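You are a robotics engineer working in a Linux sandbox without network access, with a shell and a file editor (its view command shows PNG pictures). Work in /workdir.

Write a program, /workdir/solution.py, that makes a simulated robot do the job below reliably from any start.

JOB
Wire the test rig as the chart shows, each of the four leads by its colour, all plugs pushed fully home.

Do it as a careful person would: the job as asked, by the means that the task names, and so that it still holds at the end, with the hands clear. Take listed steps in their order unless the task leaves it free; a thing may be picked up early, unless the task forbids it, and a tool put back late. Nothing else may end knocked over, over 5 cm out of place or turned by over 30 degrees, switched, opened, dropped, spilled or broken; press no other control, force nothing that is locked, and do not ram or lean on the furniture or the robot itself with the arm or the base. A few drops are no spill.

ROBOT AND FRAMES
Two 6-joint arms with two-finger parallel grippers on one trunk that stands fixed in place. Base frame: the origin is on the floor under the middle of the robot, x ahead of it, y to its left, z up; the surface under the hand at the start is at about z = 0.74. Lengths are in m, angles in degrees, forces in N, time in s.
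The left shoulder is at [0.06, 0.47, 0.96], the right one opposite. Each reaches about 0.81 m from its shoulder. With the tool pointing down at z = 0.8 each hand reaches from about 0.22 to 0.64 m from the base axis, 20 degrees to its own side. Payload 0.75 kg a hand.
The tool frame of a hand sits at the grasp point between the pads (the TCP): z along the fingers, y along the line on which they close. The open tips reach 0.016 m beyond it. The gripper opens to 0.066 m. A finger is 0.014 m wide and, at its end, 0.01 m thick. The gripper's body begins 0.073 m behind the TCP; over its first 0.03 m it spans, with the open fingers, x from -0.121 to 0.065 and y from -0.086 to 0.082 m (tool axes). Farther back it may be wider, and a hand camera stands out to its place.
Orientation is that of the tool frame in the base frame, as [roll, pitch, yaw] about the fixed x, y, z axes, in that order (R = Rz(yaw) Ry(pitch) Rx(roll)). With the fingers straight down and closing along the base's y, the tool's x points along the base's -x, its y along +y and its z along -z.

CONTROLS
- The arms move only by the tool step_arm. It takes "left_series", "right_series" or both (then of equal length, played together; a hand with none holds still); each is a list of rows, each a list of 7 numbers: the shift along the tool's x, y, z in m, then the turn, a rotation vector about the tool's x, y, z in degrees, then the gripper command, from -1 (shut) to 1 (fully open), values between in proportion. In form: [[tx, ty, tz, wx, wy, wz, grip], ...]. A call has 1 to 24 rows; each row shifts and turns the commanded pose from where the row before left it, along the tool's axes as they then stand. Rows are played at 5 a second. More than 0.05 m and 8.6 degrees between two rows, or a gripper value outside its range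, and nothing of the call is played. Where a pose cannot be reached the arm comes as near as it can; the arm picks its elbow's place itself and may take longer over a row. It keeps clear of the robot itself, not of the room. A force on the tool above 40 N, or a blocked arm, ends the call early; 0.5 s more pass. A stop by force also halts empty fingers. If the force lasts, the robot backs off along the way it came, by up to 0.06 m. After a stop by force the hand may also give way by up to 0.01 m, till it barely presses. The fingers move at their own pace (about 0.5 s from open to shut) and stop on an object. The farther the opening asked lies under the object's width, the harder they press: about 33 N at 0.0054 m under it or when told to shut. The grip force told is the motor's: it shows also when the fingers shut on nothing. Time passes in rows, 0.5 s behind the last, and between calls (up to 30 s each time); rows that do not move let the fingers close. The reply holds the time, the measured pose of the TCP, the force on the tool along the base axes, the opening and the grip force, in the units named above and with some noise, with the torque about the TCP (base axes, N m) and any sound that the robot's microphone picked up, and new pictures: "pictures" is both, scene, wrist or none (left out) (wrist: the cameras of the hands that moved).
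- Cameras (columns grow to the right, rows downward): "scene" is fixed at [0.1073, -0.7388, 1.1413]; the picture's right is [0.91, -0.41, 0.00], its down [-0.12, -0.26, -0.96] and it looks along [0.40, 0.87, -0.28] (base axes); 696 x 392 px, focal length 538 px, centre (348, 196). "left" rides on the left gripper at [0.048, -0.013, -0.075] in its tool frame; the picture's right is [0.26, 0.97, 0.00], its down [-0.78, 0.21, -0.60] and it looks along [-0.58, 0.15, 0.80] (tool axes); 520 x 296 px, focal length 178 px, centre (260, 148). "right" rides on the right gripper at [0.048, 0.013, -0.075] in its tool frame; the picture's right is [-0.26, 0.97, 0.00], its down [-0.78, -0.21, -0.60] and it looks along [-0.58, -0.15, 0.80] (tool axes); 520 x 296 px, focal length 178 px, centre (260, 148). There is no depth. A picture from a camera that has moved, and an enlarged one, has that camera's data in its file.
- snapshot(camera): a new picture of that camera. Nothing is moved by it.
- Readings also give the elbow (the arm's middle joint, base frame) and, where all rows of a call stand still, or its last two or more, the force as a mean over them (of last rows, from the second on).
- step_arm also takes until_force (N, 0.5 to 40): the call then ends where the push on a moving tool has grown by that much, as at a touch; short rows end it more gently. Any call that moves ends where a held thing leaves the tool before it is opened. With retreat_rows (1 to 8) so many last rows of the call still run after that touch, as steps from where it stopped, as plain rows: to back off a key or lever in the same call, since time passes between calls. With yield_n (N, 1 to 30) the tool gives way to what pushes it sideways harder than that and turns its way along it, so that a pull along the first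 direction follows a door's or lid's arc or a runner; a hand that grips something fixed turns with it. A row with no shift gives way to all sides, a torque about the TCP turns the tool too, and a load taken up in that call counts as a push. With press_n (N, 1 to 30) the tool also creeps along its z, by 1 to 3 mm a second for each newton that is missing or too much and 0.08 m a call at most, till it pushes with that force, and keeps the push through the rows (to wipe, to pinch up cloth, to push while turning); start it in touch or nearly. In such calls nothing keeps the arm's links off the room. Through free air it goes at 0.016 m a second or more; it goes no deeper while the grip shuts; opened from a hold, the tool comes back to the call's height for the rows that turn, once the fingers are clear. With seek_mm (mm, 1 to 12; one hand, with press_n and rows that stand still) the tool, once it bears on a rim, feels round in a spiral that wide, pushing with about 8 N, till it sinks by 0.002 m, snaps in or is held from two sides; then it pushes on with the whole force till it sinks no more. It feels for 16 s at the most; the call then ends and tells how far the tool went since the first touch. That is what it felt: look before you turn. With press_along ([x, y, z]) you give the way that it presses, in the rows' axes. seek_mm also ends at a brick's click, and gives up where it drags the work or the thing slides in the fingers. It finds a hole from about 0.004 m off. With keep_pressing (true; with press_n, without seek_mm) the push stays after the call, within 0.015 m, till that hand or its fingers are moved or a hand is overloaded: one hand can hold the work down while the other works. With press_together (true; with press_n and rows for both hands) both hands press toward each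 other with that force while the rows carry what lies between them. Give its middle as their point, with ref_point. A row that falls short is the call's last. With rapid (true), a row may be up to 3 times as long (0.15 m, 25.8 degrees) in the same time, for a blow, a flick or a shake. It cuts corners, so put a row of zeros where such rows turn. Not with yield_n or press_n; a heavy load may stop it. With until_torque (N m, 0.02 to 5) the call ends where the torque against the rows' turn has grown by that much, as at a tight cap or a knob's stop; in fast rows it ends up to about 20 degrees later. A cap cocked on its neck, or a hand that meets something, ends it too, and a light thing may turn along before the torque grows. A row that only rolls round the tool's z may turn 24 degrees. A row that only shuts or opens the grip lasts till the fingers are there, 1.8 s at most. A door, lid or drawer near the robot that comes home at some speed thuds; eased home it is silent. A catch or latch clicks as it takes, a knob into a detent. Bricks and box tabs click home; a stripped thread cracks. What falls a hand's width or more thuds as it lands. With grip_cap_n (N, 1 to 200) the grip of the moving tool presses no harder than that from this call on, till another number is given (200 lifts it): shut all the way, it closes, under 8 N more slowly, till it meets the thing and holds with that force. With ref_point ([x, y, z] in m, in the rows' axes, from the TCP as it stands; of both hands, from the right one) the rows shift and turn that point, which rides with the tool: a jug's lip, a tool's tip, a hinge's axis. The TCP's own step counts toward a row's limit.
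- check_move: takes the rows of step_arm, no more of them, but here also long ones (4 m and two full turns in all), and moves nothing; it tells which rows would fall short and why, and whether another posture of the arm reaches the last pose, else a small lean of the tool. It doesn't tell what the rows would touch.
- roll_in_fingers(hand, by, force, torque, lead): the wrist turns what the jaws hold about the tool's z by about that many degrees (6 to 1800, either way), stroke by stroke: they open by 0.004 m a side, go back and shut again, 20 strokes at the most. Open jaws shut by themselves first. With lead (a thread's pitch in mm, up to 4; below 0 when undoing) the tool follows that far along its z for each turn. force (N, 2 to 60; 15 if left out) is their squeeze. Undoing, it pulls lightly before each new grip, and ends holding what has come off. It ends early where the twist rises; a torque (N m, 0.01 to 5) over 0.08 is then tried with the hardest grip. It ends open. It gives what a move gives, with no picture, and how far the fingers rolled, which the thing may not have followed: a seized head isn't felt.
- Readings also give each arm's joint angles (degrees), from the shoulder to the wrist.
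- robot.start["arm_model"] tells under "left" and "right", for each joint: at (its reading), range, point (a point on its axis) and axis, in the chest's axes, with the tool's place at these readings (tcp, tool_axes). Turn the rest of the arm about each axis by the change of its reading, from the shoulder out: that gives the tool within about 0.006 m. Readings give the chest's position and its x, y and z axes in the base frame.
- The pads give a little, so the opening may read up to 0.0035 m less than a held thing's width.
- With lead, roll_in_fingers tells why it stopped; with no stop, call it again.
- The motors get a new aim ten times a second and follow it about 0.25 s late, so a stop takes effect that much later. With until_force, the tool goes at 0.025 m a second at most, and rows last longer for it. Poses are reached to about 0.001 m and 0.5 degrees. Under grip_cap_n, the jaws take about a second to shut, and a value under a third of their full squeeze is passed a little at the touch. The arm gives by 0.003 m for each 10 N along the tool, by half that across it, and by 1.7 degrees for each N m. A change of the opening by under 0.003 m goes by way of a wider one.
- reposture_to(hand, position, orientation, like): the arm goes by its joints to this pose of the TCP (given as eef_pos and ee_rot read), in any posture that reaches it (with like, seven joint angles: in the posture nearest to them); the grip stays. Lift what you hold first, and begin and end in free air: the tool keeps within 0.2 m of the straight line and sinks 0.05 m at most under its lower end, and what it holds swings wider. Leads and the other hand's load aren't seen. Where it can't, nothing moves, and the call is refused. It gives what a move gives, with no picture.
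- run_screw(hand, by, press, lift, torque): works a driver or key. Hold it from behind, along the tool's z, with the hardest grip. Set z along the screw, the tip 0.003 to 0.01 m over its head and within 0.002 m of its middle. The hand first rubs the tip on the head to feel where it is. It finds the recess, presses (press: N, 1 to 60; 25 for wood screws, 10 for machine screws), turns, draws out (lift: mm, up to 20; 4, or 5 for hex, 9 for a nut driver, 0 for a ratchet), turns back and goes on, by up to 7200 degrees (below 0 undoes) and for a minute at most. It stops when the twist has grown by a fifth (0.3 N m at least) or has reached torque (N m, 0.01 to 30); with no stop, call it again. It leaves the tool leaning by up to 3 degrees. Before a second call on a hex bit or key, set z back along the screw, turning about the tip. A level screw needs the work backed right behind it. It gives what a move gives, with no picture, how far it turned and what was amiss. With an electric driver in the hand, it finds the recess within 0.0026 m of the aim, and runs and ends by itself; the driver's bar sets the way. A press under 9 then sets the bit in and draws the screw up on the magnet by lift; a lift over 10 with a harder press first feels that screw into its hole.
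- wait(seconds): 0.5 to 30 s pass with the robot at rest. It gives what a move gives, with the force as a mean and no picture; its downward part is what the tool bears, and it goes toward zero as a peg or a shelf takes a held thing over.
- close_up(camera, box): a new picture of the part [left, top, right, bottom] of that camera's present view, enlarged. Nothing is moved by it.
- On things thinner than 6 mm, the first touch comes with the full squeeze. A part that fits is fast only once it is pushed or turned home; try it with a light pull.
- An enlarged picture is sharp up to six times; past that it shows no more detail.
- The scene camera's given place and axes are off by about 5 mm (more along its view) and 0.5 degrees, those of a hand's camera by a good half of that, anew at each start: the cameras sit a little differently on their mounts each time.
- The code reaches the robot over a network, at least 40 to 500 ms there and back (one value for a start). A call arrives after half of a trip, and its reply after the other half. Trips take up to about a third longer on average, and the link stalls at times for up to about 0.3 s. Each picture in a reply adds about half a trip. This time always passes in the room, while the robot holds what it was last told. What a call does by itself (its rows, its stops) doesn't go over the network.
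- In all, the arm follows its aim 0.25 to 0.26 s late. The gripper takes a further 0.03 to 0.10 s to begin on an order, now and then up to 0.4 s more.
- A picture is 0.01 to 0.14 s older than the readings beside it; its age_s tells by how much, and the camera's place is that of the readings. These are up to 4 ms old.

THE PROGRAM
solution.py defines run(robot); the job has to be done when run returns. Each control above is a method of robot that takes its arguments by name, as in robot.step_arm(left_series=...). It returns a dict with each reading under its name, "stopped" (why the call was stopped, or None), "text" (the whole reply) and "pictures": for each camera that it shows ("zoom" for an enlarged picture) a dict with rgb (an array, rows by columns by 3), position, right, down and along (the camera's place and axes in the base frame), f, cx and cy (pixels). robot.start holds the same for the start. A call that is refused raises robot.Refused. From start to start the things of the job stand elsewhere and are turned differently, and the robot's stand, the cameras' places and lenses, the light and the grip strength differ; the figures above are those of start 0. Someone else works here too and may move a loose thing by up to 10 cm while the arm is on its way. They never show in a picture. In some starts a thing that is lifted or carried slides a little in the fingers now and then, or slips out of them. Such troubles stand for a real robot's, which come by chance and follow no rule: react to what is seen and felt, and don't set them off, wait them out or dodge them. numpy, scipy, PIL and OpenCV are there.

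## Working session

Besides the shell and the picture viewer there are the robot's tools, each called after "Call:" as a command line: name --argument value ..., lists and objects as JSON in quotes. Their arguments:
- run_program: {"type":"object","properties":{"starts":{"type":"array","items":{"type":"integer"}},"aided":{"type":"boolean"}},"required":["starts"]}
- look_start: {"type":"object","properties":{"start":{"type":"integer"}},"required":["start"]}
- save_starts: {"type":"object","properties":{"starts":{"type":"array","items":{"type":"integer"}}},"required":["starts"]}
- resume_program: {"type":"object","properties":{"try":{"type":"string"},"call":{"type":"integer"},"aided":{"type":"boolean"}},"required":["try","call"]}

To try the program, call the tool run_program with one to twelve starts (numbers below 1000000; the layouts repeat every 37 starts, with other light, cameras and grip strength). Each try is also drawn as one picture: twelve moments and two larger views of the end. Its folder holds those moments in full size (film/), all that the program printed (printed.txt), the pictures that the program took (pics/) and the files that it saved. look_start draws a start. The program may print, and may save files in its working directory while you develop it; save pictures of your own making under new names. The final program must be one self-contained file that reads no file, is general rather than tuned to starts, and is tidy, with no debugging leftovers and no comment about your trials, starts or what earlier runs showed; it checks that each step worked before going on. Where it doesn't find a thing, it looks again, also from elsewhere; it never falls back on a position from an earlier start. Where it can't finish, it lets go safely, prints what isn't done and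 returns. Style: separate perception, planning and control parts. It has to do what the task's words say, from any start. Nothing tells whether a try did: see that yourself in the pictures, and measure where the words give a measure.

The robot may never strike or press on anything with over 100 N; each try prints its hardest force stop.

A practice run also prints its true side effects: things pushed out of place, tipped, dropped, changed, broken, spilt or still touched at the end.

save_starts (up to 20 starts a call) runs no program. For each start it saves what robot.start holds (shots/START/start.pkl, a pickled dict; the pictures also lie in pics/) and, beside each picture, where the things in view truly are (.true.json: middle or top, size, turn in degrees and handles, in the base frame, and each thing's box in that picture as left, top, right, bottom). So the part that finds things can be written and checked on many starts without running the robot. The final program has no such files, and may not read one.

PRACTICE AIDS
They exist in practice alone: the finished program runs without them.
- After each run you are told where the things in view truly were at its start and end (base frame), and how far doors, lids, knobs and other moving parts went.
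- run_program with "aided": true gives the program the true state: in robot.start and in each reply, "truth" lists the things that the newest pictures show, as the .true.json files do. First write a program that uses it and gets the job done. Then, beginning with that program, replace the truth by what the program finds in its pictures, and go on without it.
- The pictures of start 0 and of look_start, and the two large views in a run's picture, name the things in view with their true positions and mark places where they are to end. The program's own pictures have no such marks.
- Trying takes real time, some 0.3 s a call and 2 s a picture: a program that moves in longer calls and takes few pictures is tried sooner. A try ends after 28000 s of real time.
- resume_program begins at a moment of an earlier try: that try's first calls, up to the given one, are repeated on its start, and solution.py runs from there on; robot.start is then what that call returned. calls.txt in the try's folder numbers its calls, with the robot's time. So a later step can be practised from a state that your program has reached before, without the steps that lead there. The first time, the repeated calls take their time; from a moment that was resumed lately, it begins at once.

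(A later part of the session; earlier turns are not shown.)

View /workdir/view/g.png

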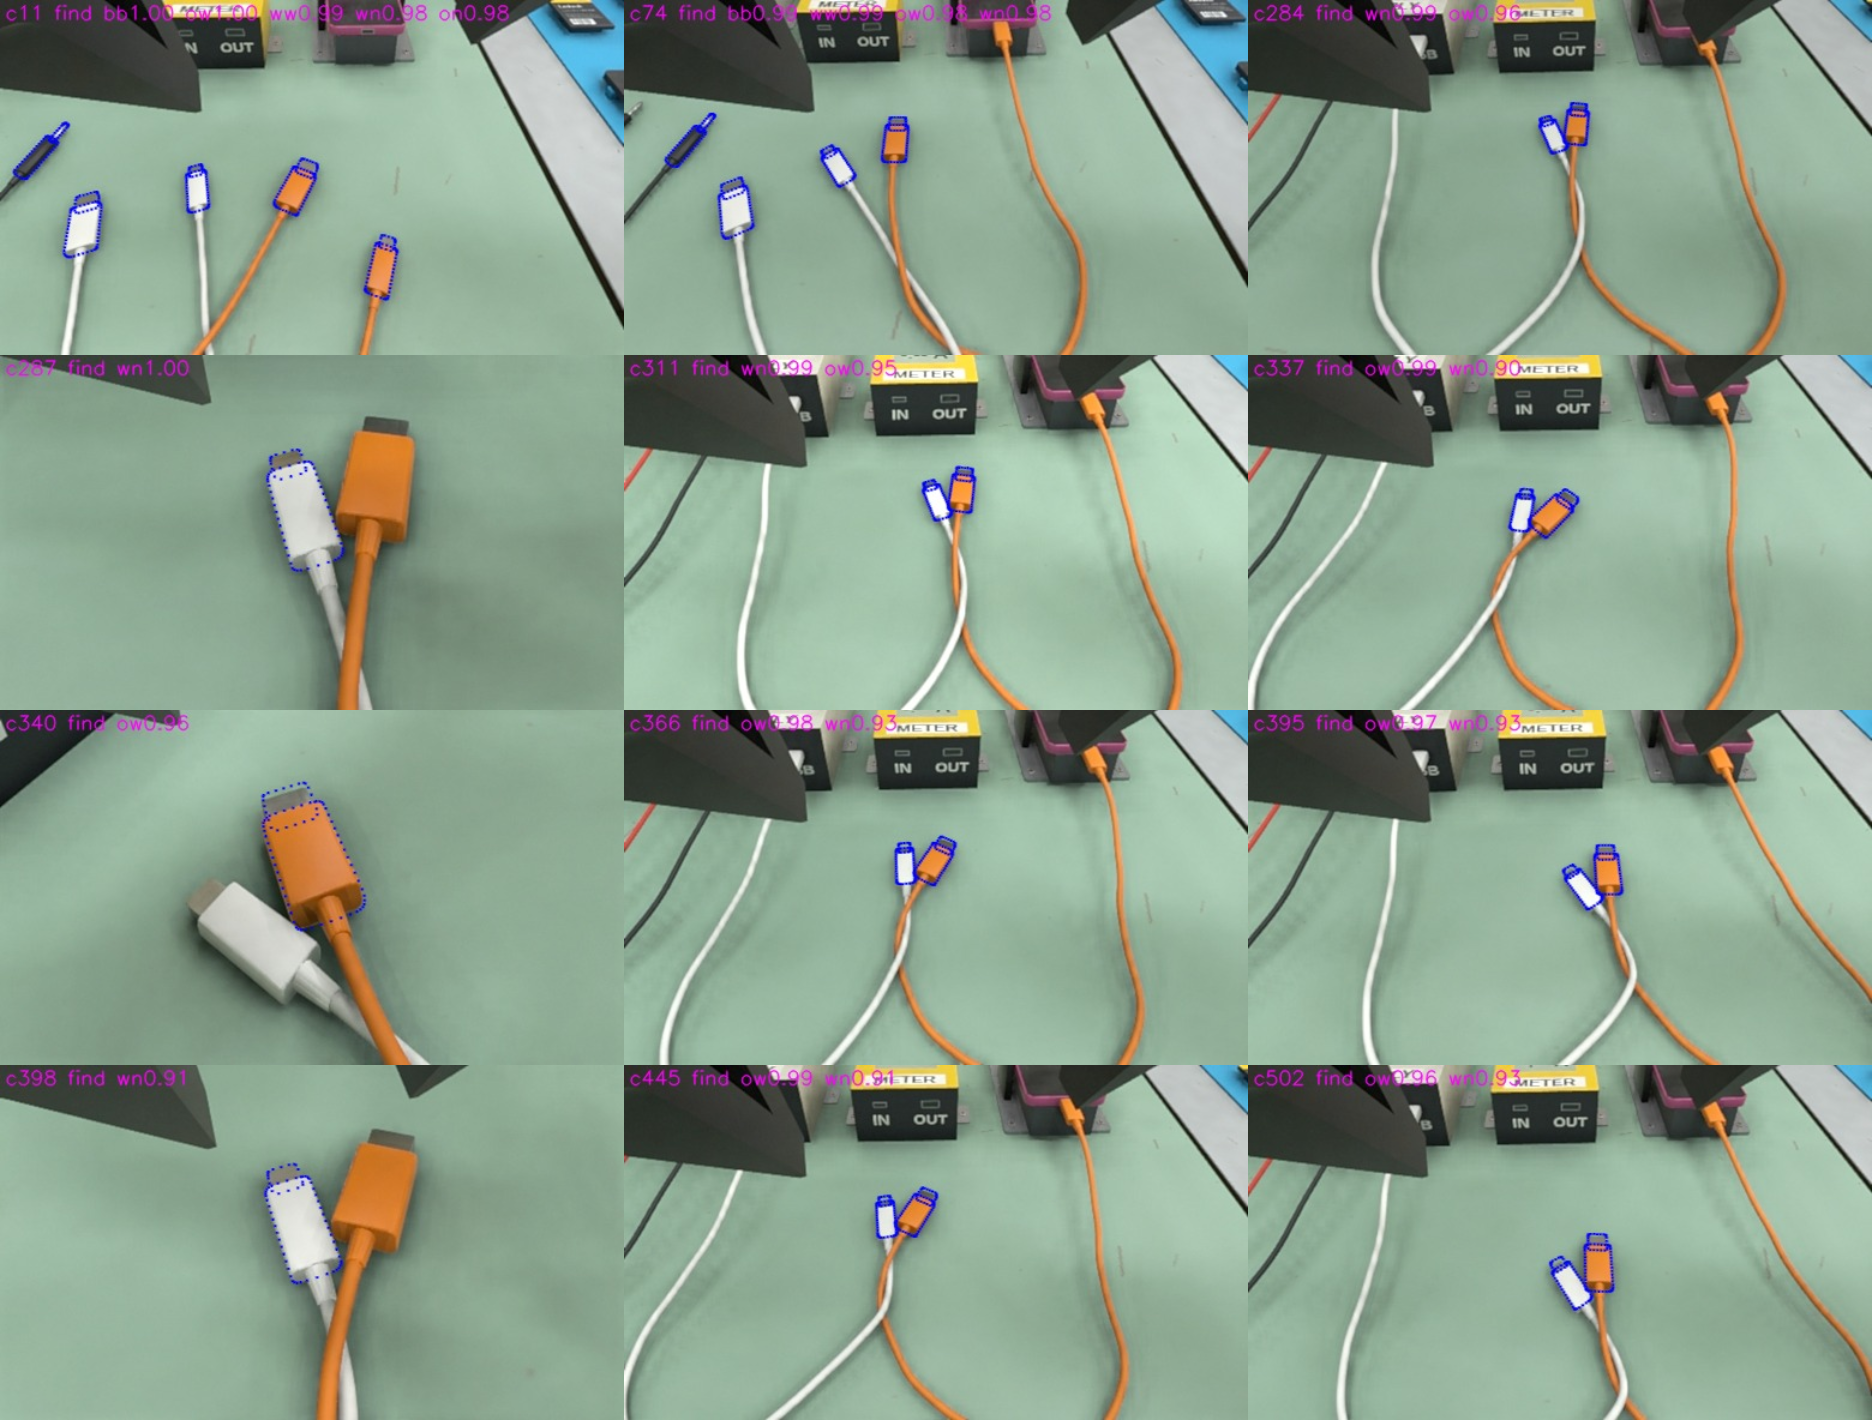

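```bash
cd /workdir; python - <<'EOF'
import glob,cv2,numpy as np,os,re
ims=[]
for d in sorted(glob.glob('runs/02[4579]_start*')):
    if '029_start52' in d: continue
    last=None
    for l in open(d+'/trace.txt'):
        if '> pick' in l: last=l
        if '!! pick' in l:
            c=int(last.split()[0][1:]); f=glob.glob(f'{d}/ov/{c:04d}_*find.jpg')
            print(d[5:],last.strip()[:110],'|',l.strip()[-25:])
            if f:
                a=cv2.resize(cv2.imread(f[0]),(416,237)); cv2.putText(a,d[5:]+(' down' if 'came' in l else ' miss'),(4,228),0,.5,(0,0,255),1,cv2.LINE_AA); ims.append(a)
while len(ims)%5: ims.append(ims[0]*0)
cv2.imwrite('/workdir/view/g.png',np.vstack([np.hstack(ims[i:i+5]) for i in range(0,len(ims),5)]))
EOF
```

```text
024_start15 c266 > pick right wn(-67.0,-147.5,3.3 y22 p0.1 r0) s1.00 room20/2 (-19.0,0.0,13.9 y180 p15.0 r180) | rs came down on something
024_start15 c280 > pick right wn(-63.2,-149.4,3.3 y20 p0.1 r0) s1.00 room20/2 (-19.0,0.0,13.9 y180 p15.0 r180) | rs came down on something
025_start27 c282 > pick left rb(-99.5,95.2,4.8 y-16 p-0.1 r-1) s0.88 room2/20 under-black (-19.0,0.0,12.3 y180 p10.0 r180) | lug is not in the fingers
025_start35 c324 > pick left rb(-151.0,80.8,4.8 y-38 p-0.0 r-2) s0.92 room2/20 (-19.0,0.0,12.3 y180 p10.0 r180) | rs came down on something
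025_start46 c185 > pick left ww(-95.2,-170.9,4.1 y-28 p-0.2 r-0) s0.96 room20/4 (-19.0,0.0,13.4 y180 p25.0 r180) | rs came down on something
027_start2 c60 > pick left bb(-89.7,-26.4,4.7 y-31 p0.1 r0) s0.79 room2/20 (-19.0,0.0,12.6 y180 p15.0 r180) | rs came down on something
027_start2 c292 > pick left rb(-91.9,-17.0,4.9 y-56 p-0.2 r-2) s1.00 room20/6 (-19.0,0.0,12.6 y180 p15.0 r180) | rs came down on something
027_start27 c361 > pick left rb(-100.6,98.0,4.8 y-20 p-0.0 r-2) s0.91 room2/20 under-black (-19.0,0.0,12.3 y180 p10.0 r180 | lug is not in the fingers
029_start101 c284 > pick left rb(-99.2,95.2,4.7 y-14 p-0.1 r-0) s0.83 room2/20 under-black (-19.0,0.0,12.3 y180 p10.0 r180) | lug is not in the fingers
029_start39 c289 > pick left rb(-92.8,-16.8,4.9 y-60 p-0.2 r-2) s0.99 room20/3 under-black (-19.0,0.0,12.8 y180 p20.0 r180 | rs came down on something
029_start39 c303 > pick left rb(-89.4,-14.7,5.0 y-58 p-0.2 r-2) s1.00 room20/6 under-black (-19.0,0.0,12.8 y180 p20.0 r180 | rs came down on something
029_start49 c320 > pick right ow(-153.1,-111.3,4.2 y66 p-0.4 r-0) s0.90 room0/0 (-19.0,0.0,13.4 y180 p20.0 r180) | rs came down on something
029_start61 c140 > pick left rb(-69.5,-8.1,4.8 y-40 p0.0 r-2) s1.00 room20/9 (-19.0,0.0,12.6 y180 p15.0 r180) | rs came down on something
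029_start72 c102 > pick left ww(-113.9,-8.2,4.1 y9 p0.0 r-0) s0.83 room20/20 (-19.0,0.0,13.4 y180 p25.0 r180) | rs came down on something
029_start72 c158 > pick left ww(-122.1,8.5,4.2 y53 p-0.0 r-0) s0.81 room20/20 (-19.0,0.0,13.4 y180 p25.0 r180) | rs came down on something
029_start72 c170 > pick left wc(-148.4,-30.2,2.2 y62 p-0.0 r0) s1.00 room20/20 (-19.0,0.0,15.3 y180 p25.0 r180) | rs came down on something
029_start72 c183 > pick left rb(-109.6,130.0,4.8 y-38 p-0.1 r-1) s0.89 room2/20 (-19.0,0.0,11.9 y180 p5.0 r180) | rs came down on something
029_start72 c233 > pick left rb(-149.7,80.0,4.8 y-37 p-0.1 r-1) s0.85 room17/20 (-19.0,0.0,12.3 y180 p10.0 r180) | rs came down on something
029_start72 c247 > pick left rb(-150.1,80.2,4.8 y-37 p-0.1 r-1) s0.87 room20/20 (-19.0,0.0,12.3 y180 p10.0 r180) | rs came down on something
```

View /workdir/view/g.png

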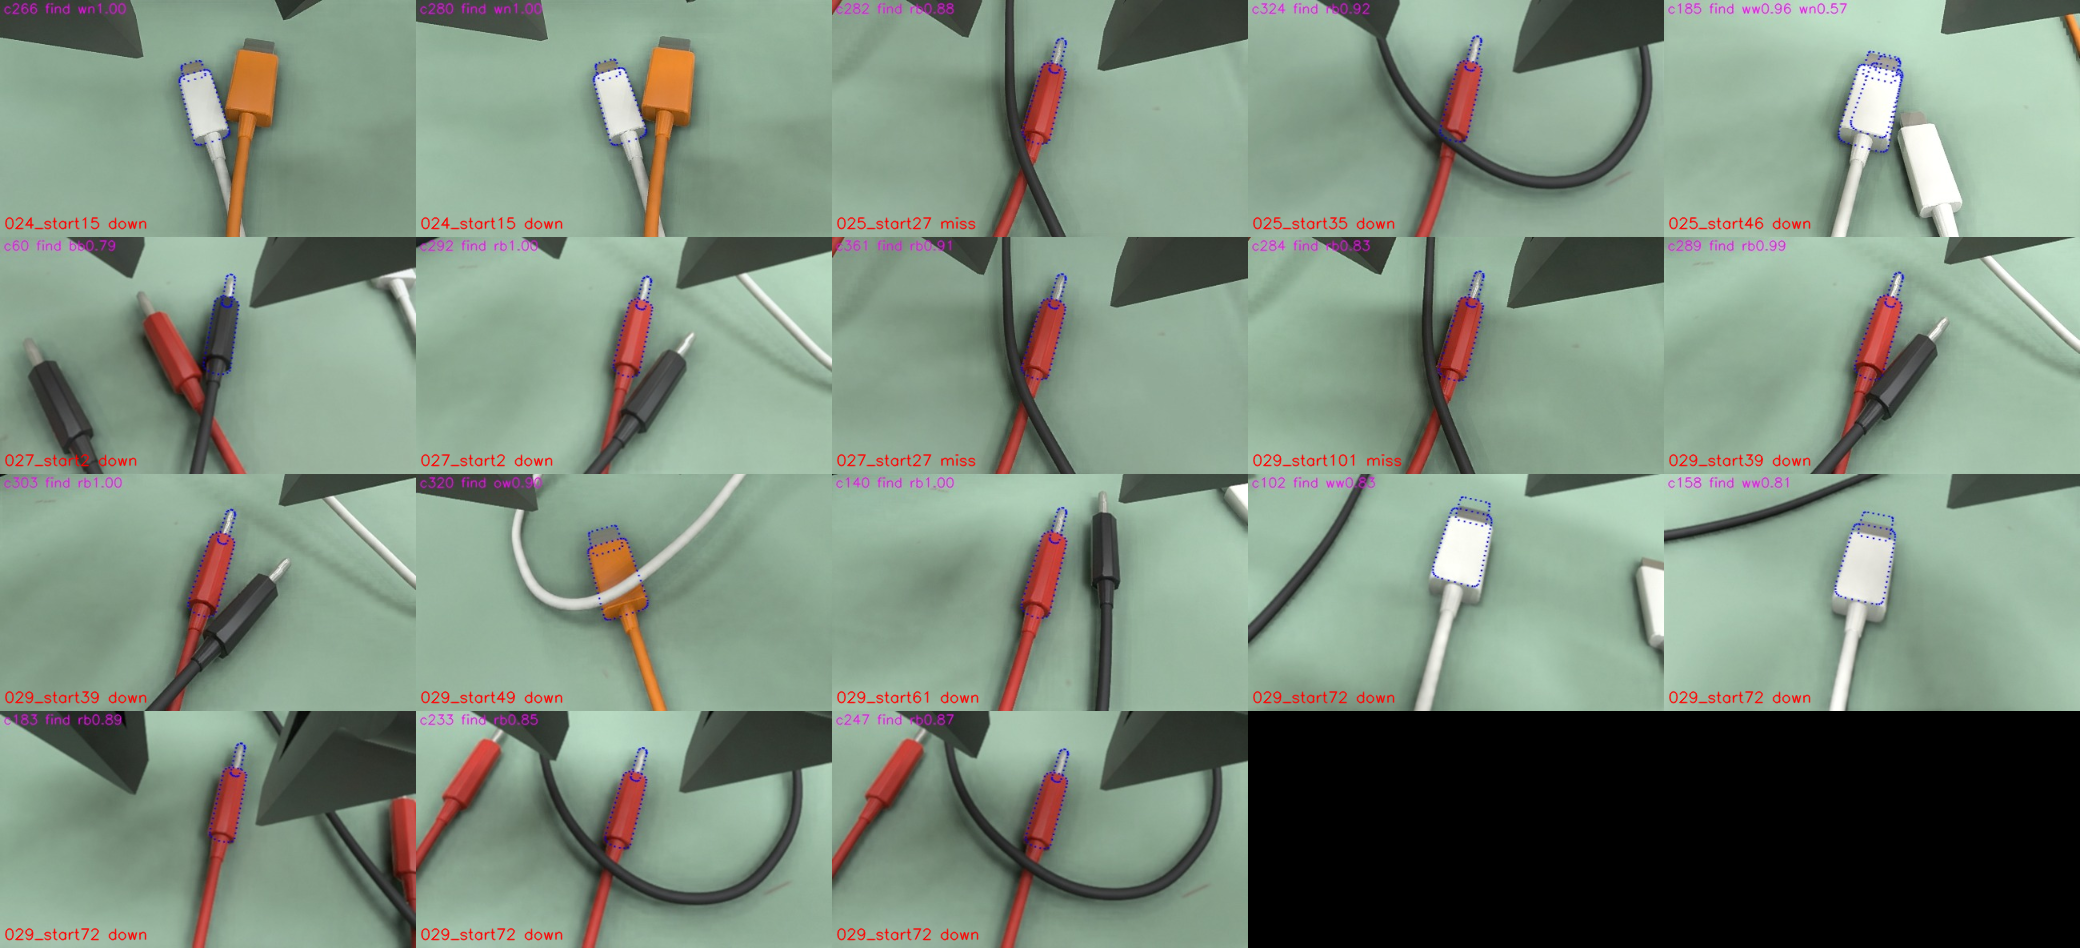

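```bash
cd /workdir; wc -l dev/src/*.py; cat dev/src/z_job.py
```

```text
   89 dev/src/a_geometry.py
  160 dev/src/b_models.py
  150 dev/src/c_fit.py
   89 dev/src/d_silhouette.py
  211 dev/src/e_plugs.py
  118 dev/src/k_kinematics.py
  190 dev/src/l_plan.py
  146 dev/src/m_arm.py
   93 dev/src/n_eye.py
  211 dev/src/o_hand.py
  203 dev/src/z_job.py
 1660 total
# ======================================================================================
# The job
# ======================================================================================

class Job:
    """Keeps track of the plugs and works through the chart."""

    FIRST_VIEWS = [(-0.11, 0.16), (-0.11, -0.04), (-0.11, -0.23)]
    MORE_VIEWS = [(x, y) for x in (-0.06, -0.18) for y in (0.3, 0.17, 0.04, -0.09, -0.22, -0.35)]
    TRIES = 10
    ROUNDS = 5
    PLAY = 0.001

    def __init__(self, robot):
        self.robot, self.hands = robot, [Hand(robot, side) for side in HANDS]
        self.sightings, self.missed, self.plugged, self.home, self.cleared = [], [], [], [], []
        self.failures, self.reaches, self.setbacks, self.reseated = Counter(), Counter(), Counter(), Counter()

    @property
    def empty(self):
        return [name for name in SOCKETS if name not in self.plugged]

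    @property
    def wanted(self):
        return [name for name in self.empty if self.failures[name] < self.TRIES]

    @property
    def seen(self):
        return likeliest(self.sightings, self.empty)

    def use(self, hand):
        for other in self.hands:
            if other is not hand:
                other.park()
        return hand

    def look_down(self, x, y, height):
        """Bring a hand's camera over a place."""
        view = plan_view(self.hands, x, y, height)
        self.use(view.hand).look_from(view.pose)
        return view.hand.eye

    def looks_for_rig(self):
        """The rig by the scene camera, again with the hands out of its way, then roughly by each hand's camera."""
        yield find_rig(Picture(self.robot.start["pictures"]["scene"])), False
        self.use(None)
        for _ in range(2):
            yield find_rig(Picture(self.robot.snapshot(camera="scene")["pictures"]["scene"])), False
        for y, hand in product((0.05, -0.05, 0.15), self.hands):
            self.use(hand).go(plan_view([hand], 0.44, y, 0.22).pose)
            yield hand.eye.search_rig(), True

    def locate_rig(self):
        for rig, rough in self.looks_for_rig():
            if rig is not None:
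                for hand in self.hands:
                    hand.arm.calibration = Calibration(hand.arm.kinematics, rig, rough)
                return
        raise Trouble("the test rig does not show")

    def survey(self, x, y):
        """Look at the mat round a place and bring the list of loose plugs up to date."""
        eye = self.look_down(x, y, 0.2)
        picture = eye.close((x - 0.01, y, 0), 2)
        found = eye.loose_plugs(picture, self.empty, self.plugged)
        self.sightings = ([plug for plug in self.sightings if not in_view(picture, eye.pose, plug)]
                          + [plug for plug in found if sum(alike(plug, other) for other in self.missed) < 2])

    def next_move(self):
        """What to do next; looks all over the mat while no plug is known."""
        for place in [None] + self.MORE_VIEWS:
            if place:
                self.attempt(None, self.survey, *place)
            move = choose_move(self.seen, self.wanted, self.plugged, self.failures, self.cleared)
            if move:
                return move
        return None

    def plan(self, hands, plug, name, aside):
        """A grasp that takes a plug to its socket, or else to a better place, by its cable if need be."""
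        others = [other for other in self.seen if other.colour != plug.colour or apart(other, plug) > 0.008]
        snagged = self.reaches[name] % 3 == 0
        grasp = (snagged and plan_drag(hands, plug, name, others, self.plugged)
                 or not aside and plan_connection(hands, plug, name, self.plugged)
                 or plan_relay(hands, self.hands, plug, name, others, self.plugged)
                 or plan_drag(hands, plug, name, others, self.plugged))
        if not grasp:
            raise Trouble("no hand reaches the plug")
        return grasp

    def look_closer(self, eye, plug, setback):
        """The plug as it shows from just above, set back by what earlier grips on it fell short."""
        names = [name for name in CHART[plug.colour] if name in self.empty]
        found = eye.loose_plugs(eye.close(spine(plug)[3], 3), names, self.plugged, plug)
        if not found or found[0].kind != plug.kind:
            self.missed.append(plug)
            raise Trouble("the plug is not where it was seen")
        return found[0]._replace(pose=found[0].pose @ frame((-setback, 0, 0)))

    def connect(self, plug, name, aside):
        self.cleared += [name] * aside
        self.reaches[name] += 1
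        grasp = self.plan(self.hands, plug, name, aside)
        hand = self.use(grasp.hand)
        hand.hover(grasp.handle, grasp.grip)
        if grasp.handle is plug:
            grasp = self.plan([hand], self.look_closer(hand.eye, plug, self.setbacks[name]), name, aside)
        try:
            hand.pick(grasp.handle, grasp.grip)
            self.reaches[name] = 0
            if grasp.handle.fouled:
                hand.unhook(obstacles(self.plugged))
            if grasp.place is None:
                hand.insert(name)
                self.plugged.append(name)
            else:
                (hand.drag if grasp.handle.kind == "cable" else hand.lay_down)(grasp.place)
                self.failures[name] += 0.5
        finally:
            self.setbacks[name] = np.clip(self.setbacks[name] + hand.shortfall, 0, 0.006)
            self.free(hand, name)

    def free(self, hand, name):
        """Leave the hand empty and clear; a plug that is not in its socket goes back on the mat."""
        try:
            if hand.held and name not in self.plugged and hand.arm.opening > 0.002:
                hand.draw_back(name)
                plug = hand.held._replace(pose=hand.arm.pose @ hand.held.pose)
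                others = [other for other in self.seen if other.colour != plug.colour]
                places = resting_places(plug, name, others, socket_pose(name)[1, 3])
                hand.lay_down(max(places[:10], key=lambda place: hand.arm.margin(place.pose @ hand.grip) > 0).pose)
        finally:
            hand.let_go()

    def attempt(self, name, step, *arguments):
        try:
            step(*arguments)
        except Trouble as trouble:
            self.failures[name] += 1
            print(f"{name or 'Looking round'}: {trouble}")

    def connect_all(self):
        while self.wanted:
            move = self.next_move()
            if move is None:
                break
            plug, name, _ = move
            twins = [other for other in self.seen if other.colour == plug.colour and other is not plug]
            self.attempt(name, self.connect, *move)
            if self.wanted:
                x, y, _ = spine(twins[0] if twins and name in self.plugged else plug)[6]
                self.sightings = [other for other in self.sightings if other.colour != plug.colour]
                self.attempt(None, self.survey, np.clip(x, -0.14, -0.09), y)

    def reseat(self, name, out):
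        """Take hold of a plug that may stand out of its socket, and push it home."""
        plug = Plug(COLOUR_OF[name], SOCKETS[name].kind, moved(socket_pose(name), (-out, 0, 0)))
        self.plugged.remove(name)
        grasp = plan_grasp(self.hands, plug, [socket_pose(name)], obstacles(self.plugged))
        if grasp is None:
            raise Trouble("no hand reaches the plug")
        hand = self.use(grasp.hand)
        hand.hover(plug._replace(pose=raised(plug.pose, -0.025)), grasp.grip)
        try:
            hand.pick(plug, grasp.grip, on_mat=False)
            self.plugged.append(name)
            self.reseated[name] += 1
            hand.push_home(name, snapped=out < 0.003)
        finally:
            hand.let_go()

    def inspect(self):
        """Look at every socket, and push in each plug that is not seen to be home."""
        gaps = {}
        for device, (y, *_) in DEVICES.items():
            names = [name for name, socket in SOCKETS.items() if socket.device == device]
            gaps.update(self.look_down(0.045, y * MM, 0.15).gaps(names))
        self.plugged = [name for name, out in gaps.items() if out is not None or name in self.plugged]
        self.home = [name for name in self.plugged if self.reseated[name] >= (1 if gaps[name] is None else 2)
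                     or gaps[name] is not None and gaps[name] < self.PLAY]
        for name in [name for name in self.plugged if name not in self.home]:
            self.attempt(name, self.reseat, name, gaps[name] or 0.0)

    def work(self):
        self.locate_rig()
        for place in self.FIRST_VIEWS:
            self.attempt(None, self.survey, *place)
        for _ in range(self.ROUNDS):
            self.connect_all()
            self.attempt(None, self.inspect)
            if not self.wanted and self.home == self.plugged:
                break


def run(robot):
    job = Job(robot)
    try:
        job.work()
        job.use(None)
    except Trouble as trouble:
        print(f"Stopped: {trouble}")
    missing = [name for name in SOCKETS if name not in job.home]
    print("Not done: " + ", ".join(missing) if missing else "All eight plugs are home.")
```

```bash
cd /workdir; cat dev/src/o_hand.py; cat dev/src/m_arm.py
```

```text
# ======================================================================================
# Control: what a hand does with a plug
# ======================================================================================

class Hand:
    """`held` is the plug in the fingers, with its pose on the tool, and `grip` the planned grip on it.

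    `shortfall` tells how much nearer to its nose than planned the plug was first seen to be held.
    """
    DOWN = np.array([0.0, 0.0, -1.0])
    # Where to aim, beside and above a socket's middle, in one try after another.
    AIMS = np.array([(0, 0), (0, 0), (0, 1), (0, -1), (1, 0), (-1, 0)]) * MM
    PUSHES = (16, 19, 21, 23, 23, 16)

    def __init__(self, robot, side):
        self.side, self.parked = side, False
        self.arm = Arm(robot, side)
        self.eye = Eye(self.arm)
        self.held, self.grip, self.shortfall = None, None, 0.0

    def go(self, target):
        """Move the empty hand there, over the devices and the leads."""
        self.parked, here = False, self.arm.pose
        ways = [raised(pose, TRAVEL_Z - pose[2, 3]) for pose in (here, target) if pose[2, 3] < TRAVEL_Z]
        self.arm.travel(*ways, target, step=0.035)
        self.arm.settle()

    def park(self):
        if not self.parked:
            place = frame((0.33, 0.42 if self.side == "left" else -0.42, 1.0), tool_axes(0, 0))
            self.go(inverse(self.arm.calibration.rig) @ place)
            self.parked = True

    def look_from(self, pose):
        self.rise()
        self.arm.ask_opening(FULL_OPENING)
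        self.go(pose)
        return self.eye.look()

    def rise(self):
        if self.arm.pose[2, 3] < TRAVEL_Z - 0.02:
            self.arm.travel(raised(self.arm.pose, TRAVEL_Z - self.arm.pose[2, 3]), step=0.02)

    def hover(self, plug, grip):
        """Go over a plug and look at the rig from there."""
        self.arm.ask_opening(SHAPES[plug.kind].width * MM + 0.02)
        self.go(hover_over(plug, grip))
        self.eye.look()

    def pick(self, plug, grip, on_mat=True):
        """Lower the fingers round a plug and shut them; on the mat, just above where they have felt it."""
        arm, width, self.shortfall = self.arm, SHAPES[plug.kind].width * MM, 0.0
        left, right = side_gaps(plug)
        target = levelled(plug.pose) @ moved(grip, (0, (left - right) / 2, 0))
        arm.ask_opening(width + left + right)
        arm.travel(raised(target, 0.02), step=0.012)
        if on_mat:
            self.lower(raised(target, -0.003))
            target = raised(target, arm.pose[2, 3] - target[2, 3] + 0.001)
            if target[2, 3] - (plug.pose @ grip)[2, 3] > 0.008:
                raise Trouble("the fingers came down on something")
            arm.travel(raised(target, 0.006), step=0.006)
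        self.lower(target)
        pose = inverse(arm.pose) @ plug.pose
        pose[1, 3] = 0
        arm.set_opening(0)
        self.check_grip(plug.kind)
        self.held, self.grip, arm.sounds = plug._replace(pose=pose), grip, ""

    def unhook(self, solids):
        """Draw the held plug backward over the mat, so that no lead is lifted on its nose."""
        arm = self.arm
        way = -0.03 * (arm.pose @ self.held.pose)[:3, 0]
        target = moved(arm.pose, (*way[:2], 0.005))
        if arm.margin(target) > 0 and hand_is_clear(arm, target, arm.opening, solids, 0.003):
            arm.travel(raised(arm.pose, 0.005), target, step=0.008)

    def lower(self, target):
        """Creep down to a pose or until something bears the hand."""
        arm, tip = self.arm, frame((0, 0, 0.013))
        bearing, before = np.clip(arm.force[2], 2.5, 5) + 3.5, np.inf
        for _ in range(20):
            miss = arm.miss(target, tip)
            height, aside = -miss[2], np.linalg.norm(miss[:2])
            if height < 0.0006 or arm.force[2] > bearing:
                return
            step = 0.8 * miss
            stride = 0.001 if aside > 0.002 and 0.01 < height < 0.017 else 0.004 if height > 0.01 else 0.0025
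            step[2] = -min(stride, height + 0.0001)
            arm.correct(step, line_weights(self.DOWN, 2, 0.6, 1.2), tip, 0.2 if height < before - 0.0002 else 0.05)
            before = height

    def check_grip(self, kind):
        if not -0.0036 < self.arm.opening - SHAPES[kind].width * MM < 0.0015:
            raise Trouble("the plug is not in the fingers")

    def look_at_held(self, name):
        """Locate the rig and the plug in the fingers, and make sure that it can still be pushed home."""
        self.check_grip(self.held.kind)
        if not self.eye.look([carry(self.held.pose, np.concatenate(PLUG_SOLIDS[self.held.kind]))]):
            raise Trouble("the rig does not show")
        pose = self.eye.held_pose(self.held)
        if pose is None:
            raise Trouble("the plug does not show in the fingers")
        self.held = self.held._replace(pose=pose)
        self.shortfall = self.shortfall or inverse(pose)[0, 3] - self.grip[0, 3]
        home = self.holding_at(socket_pose(name))
        if self.arm.margin(home) < -5 * DEG or not hand_is_clear(self.arm, home, self.arm.opening, DEVICE_SOLIDS, 0):
            raise Trouble("the plug has slid too far in the fingers")

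    def holding_at(self, pose):
        """The tool pose that puts the held plug at `pose`."""
        return pose @ inverse(self.held.pose)

    def carry_to(self, target):
        ways = [moved(pose, (min(CARRY_X - pose[0, 3], 0), 0, CARRY_Z - pose[2, 3])) for pose in (self.arm.pose, target)]
        self.arm.travel(*ways, target, step=0.015)

    def approach(self, name, depth):
        """Where the held plug's tip is to be, from a socket's mouth, at each depth.

        The way follows the camera's line of sight, along which the pictures tell least.
        """
        tool = self.holding_at(socket_pose(name))
        sight = tool[:3, :3] @ (self.held.pose @ tip_of(self.held.kind) - self.eye.mount)[:3, 3]
        slope = np.maximum(sight[1:] / sight[0], -0.85)
        return np.r_[depth, slope * (depth if depth < 0 else depth / 2)]

    def glide(self, name, aim, goal):
        """Steer the held plug's tip toward a socket until it is `goal` deep or meets something.

        Once the tip may touch, the steering to the sides is limited, lest it lever the plug out again.
        """
        arm, tip, drag, steered = self.arm, self.held.pose @ tip_of(self.held.kind), 6.0, np.zeros(3)
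        mouth = self.holding_at(moved(before_socket(name, 0), (0, *aim)))
        way = unit(self.approach(name, -1)) * -1
        for _ in range(25):
            miss = arm.miss(mouth, tip)
            depth = -miss[0]
            if depth < -0.003:
                drag = np.clip(-arm.force[0], drag, 11)
            if depth > goal or -arm.force[0] > drag + 7:
                return
            aside = miss[:3] + self.approach(name, depth)
            aside -= way * (aside @ way)
            if depth > -0.001:
                aside *= np.linalg.norm(steered + aside) < 0.005
                steered += aside
            stride = 0.004 if depth < -0.011 else 0.0007 if np.abs(aside).max() > 0.0008 and depth > -0.004 else 0.0016
            ahead = self.approach(name, depth + stride) - self.approach(name, depth)
            arm.correct(np.r_[0.8 * aside + ahead, 0.8 * miss[3:]], line_weights(way, 1.5, 0.3, 0.7), tip)

    def in_line(self, name):
        miss = self.arm.miss(self.holding_at(socket_pose(name)), self.held.pose @ tip_of(self.held.kind))
        return np.abs(miss[1:3]).max() < 0.003

    def push_home(self, name, snapped=False):
        """Push the plug into a socket. True if it has snapped in and goes no deeper."""
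        arm, home, done = self.arm, self.holding_at(socket_pose(name)), False
        miss = arm.miss(home, self.held.pose)
        for newtons in self.PUSHES:
            arm.press(self.PUSHES[0] if snapped else newtons)
            before, miss = miss, arm.miss(home, self.held.pose)
            snapped, at_rest = snapped or "snap" in arm.sounds, before[0] - miss[0] < 0.001
            done = snapped and (at_rest or miss[0] < -0.002) and miss[0] < 0.005
            entered = snapped or miss[0] < 0.6 * SHAPES[self.held.kind].nose * MM
            astray = np.abs(miss[1:3]).max() > (0.006 if entered else 0.004) or arm.reply["stopped"]
            if done or at_rest and not entered or astray and not snapped:
                break
        arm.ease_off()
        return done

    def insert(self, name):
        for count, aim in enumerate(self.AIMS):
            start = self.holding_at(moved(before_socket(name, 0), self.approach(name, -STANDOFF)))
            if count:
                self.arm.travel(start, step=0.008)
            else:
                self.carry_to(start)
            self.arm.sounds = ""
            for goal in (-0.006, 0.0025):
                self.look_at_held(name)
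                self.glide(name, aim, goal)
            if self.in_line(name) and self.push_home(name):
                return
            self.draw_back(name)
        raise Trouble("the plug does not go in")

    def draw_back(self, name):
        depth = -self.arm.miss(self.holding_at(before_socket(name, 0)), self.held.pose)[0]
        self.arm.travel(moved(self.arm.pose, (-max(depth, 0) - 0.012, 0, 0)), step=0.006)

    def lay_down(self, pose):
        self.carry_to(raised(pose @ self.grip, 0.02))
        self.lower(raised(pose @ self.grip, 0.003))
        self.held = None

    def drag(self, pose):
        """Pull the held piece of cable to a place, low over the mat."""
        self.held = None
        self.arm.travel(raised(self.arm.pose, 0.012), raised(pose @ self.grip, 0.012), step=0.008)
        self.lower(raised(pose @ self.grip, 0.003))

    def let_go(self):
        """Open the fingers a little and lift them clear."""
        arm = self.arm
        if arm.force[2] > 6:
            arm.travel(raised(arm.pose, 0.003))
        arm.set_opening(max(arm.opening, 0.009) + 0.01)
        self.held = None
        arm.travel(moved(arm.pose, (-0.005, 0, 0.03)), moved(arm.pose, (-0.01, 0, TRAVEL_Z - arm.pose[2, 3])), step=0.012)
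# ======================================================================================
# Control: one arm
# ======================================================================================

FULL_OPENING = 0.066


class Trouble(Exception):
    """A step did not work."""


def between(start, end, step, angle):
    """Poses on the straight way from one pose to another, without the first."""
    way = gap(end, start)
    count = int(max(np.linalg.norm(way[:3]) / step, np.linalg.norm(way[3:]) / angle)) + 1
    return [moved(start, way * (k + 1) / count) for k in range(count)]


def line_weights(way, along, aside, angle):
    """Weights of a six-vector, from tolerances along a line and across it (mm) and for turns (degrees)."""
    weights = np.diag(1 / spread(aside, angle))
    weights[:3, :3] += (1 / along - 1 / aside) / MM * np.outer(unit(way), unit(way))
    return weights


class Arm:
    """Moves one hand. Targets are true poses in the rig's frame.

    Friction holds a joint until its command runs ahead by the joint's slack; `lead` is how
    much of that slack is taken up, and to which side.
    """
    SAG = np.array([0, -0.35, 0.05, 0, 0, 0]) * DEG

    def __init__(self, robot, side):
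        self.robot, self.side = robot, side
        self.kinematics = Kinematics(robot.start, side)
        self.calibration = Calibration(self.kinematics, frame((0, 0, BENCH_Z)))
        self.take(robot.start)
        self.aim, self.grip, self.lead, self.sounds = self.reading, 1.0, np.zeros(6), ""

    def take(self, reply):
        self.reply = reply
        self.joints = np.array(reply[self.side + "_joint angles"])[MOVING_JOINTS] * DEG
        self.reading, self.jacobian = self.kinematics.chain(self.joints)
        self.opening = reply[self.side + "_gripper_width"]

    @property
    def pose(self):
        return self.calibration.true_pose(self.reading)

    @property
    def slack(self):
        reach = np.linalg.norm((self.reading[:3, 3] - self.kinematics.points[1])[:2])
        return np.array([0.15, 0.35 + 1.4 * reach, 0.4, 0.2, 0.22, 0.25]) * DEG

    @property
    def force(self):
        return self.reply[self.side + "_contact_force"] @ self.calibration.rig[:3, :3]

    def margin(self, pose):
        return self.kinematics.margin(self.calibration.reading_for(pose, 1))

    def call(self, control, **arguments):
        try:
            return getattr(self.robot, control)(**arguments)
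        except self.robot.Refused as refusal:
            raise Trouble(f"the robot refused: {refusal}") from refusal

    def play(self, aims, may_stop=False, **options):
        """Send the commanded pose through `aims`."""
        for first in range(0, len(aims), 24):
            rows, path, before = [], [self.aim] + aims[first:first + 24], self.joints
            for start, end in zip(path, path[1:]):
                step = gap(inverse(start) @ end, np.eye(4))
                rows.append([*step[:3].tolist(), *(step[3:] / DEG).tolist(), self.grip])
            self.take(self.call("step_arm", **{self.side + "_series": rows, "pictures": "none", **options}))
            self.aim, self.sounds = path[-1], self.sounds + str(self.reply.get("heard", ""))
            if self.reply["stopped"]:
                self.aim, self.lead = self.reading, np.zeros(6)
                if may_stop:
                    return
                raise Trouble(f"the {self.side} arm was stopped: {self.reply['stopped']}")
            self.track_slack(path, self.joints - before)

    def track_slack(self, path, went):
        commands = [joints for joints in map(self.kinematics.joints, path) if joints is not None]
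        steps = wrap(np.diff(commands, axis=0)) if len(commands) > 1 else np.zeros((1, 6))
        for step in steps:
            self.lead = np.clip(self.lead + step, -self.slack, self.slack)
        if len(steps) == 1:
            sliding = (went * steps[0] > 0) & (np.abs(went) > 0.15 * DEG) & (np.abs(went) > 0.5 * np.abs(steps[0]))
            self.lead = np.where(sliding, np.sign(went) * self.slack, self.lead)

    def travel(self, *targets, step=0.03):
        """Go in straight lines through these poses, with each joint's slack taken up ahead of it."""
        poses, aims, before, lead = [self.reading], [self.aim], self.joints, self.lead
        for target in targets:
            poses += between(poses[-1], self.calibration.reading_for(target), step, 6 * DEG)
        for pose in poses[1:]:
            joints = self.kinematics.joints(pose)
            if joints is not None:
                lead, before = np.clip(lead + 6 * wrap(joints - before), -self.slack, self.slack), joints
                pose = moved(pose, self.kinematics.chain(joints)[1] @ (lead + self.SAG))
            aims += between(aims[-1], pose, 0.048, 8.4 * DEG)
        self.play(aims[1:])

    def miss(self, target, tip):
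        """From the frame `tip` on the tool to where it is with the tool at `target`."""
        return gap(target @ tip, self.pose @ tip)

    def correct(self, miss, weights, tip, least=0.2):
        """One small move of the frame `tip` on the tool. No joint reverses for under `least` times its slack."""
        jacobian = self.jacobian.copy()
        jacobian[:3] += np.cross(jacobian[3:].T, self.reading[:3, :3] @ tip[:3, 3]).T
        rows = weights @ np.kron(np.eye(2), self.calibration.rig[:3, :3].T) @ jacobian
        freedom = np.full(6, 4 * DEG)
        for _ in range(3):
            step = np.linalg.solve(rows.T @ rows + np.diag(freedom ** -2), rows.T @ weights @ miss)
            take_up = np.sign(step) * self.slack - self.lead
            freedom = np.where(np.abs(step) < least * np.abs(take_up), 1e-5, freedom)
        step = step + np.where(freedom > 1e-5, take_up, 0)
        commanded = self.kinematics.joints(self.aim)
        if commanded is None:
            raise Trouble(f"the {self.side} arm does not reach")
        aim = moved(self.aim, gap(self.kinematics.chain(commanded + step)[0], self.kinematics.chain(commanded)[0]))
        self.play(between(self.aim, aim, 0.04, 8 * DEG))

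    def press(self, newtons):
        """Push toward the devices with a set force, giving way to the sides; a little upward, as the wrist dips."""
        along = self.aim[:3, :3].T @ self.calibration.rig[:3, :3] @ unit(np.array([1, 0, 0.1]))
        self.play([self.aim] * 9, True, press_n=newtons, press_along=along.tolist(), yield_n=3)

    def ease_off(self):
        """End a push: at a stop by touch the robot takes its command back to where the tool is."""
        self.play([moved(self.aim, k * MM * self.calibration.rig[:3, 0]) for k in (1, 2, 3)], True, until_force=0.5)

    def settle(self):
        """After a long free move, bring the reckoned command in line with the readings."""
        self.aim = moved(self.aim, 0.6 * gap(moved(self.reading, self.jacobian @ (self.lead + self.SAG)), self.aim))

    def ask_opening(self, opening):
        self.grip = float(np.clip(2 * opening / FULL_OPENING - 1, -1, 1))

    def set_opening(self, opening):
        self.ask_opening(opening)
        self.play([self.aim])
```

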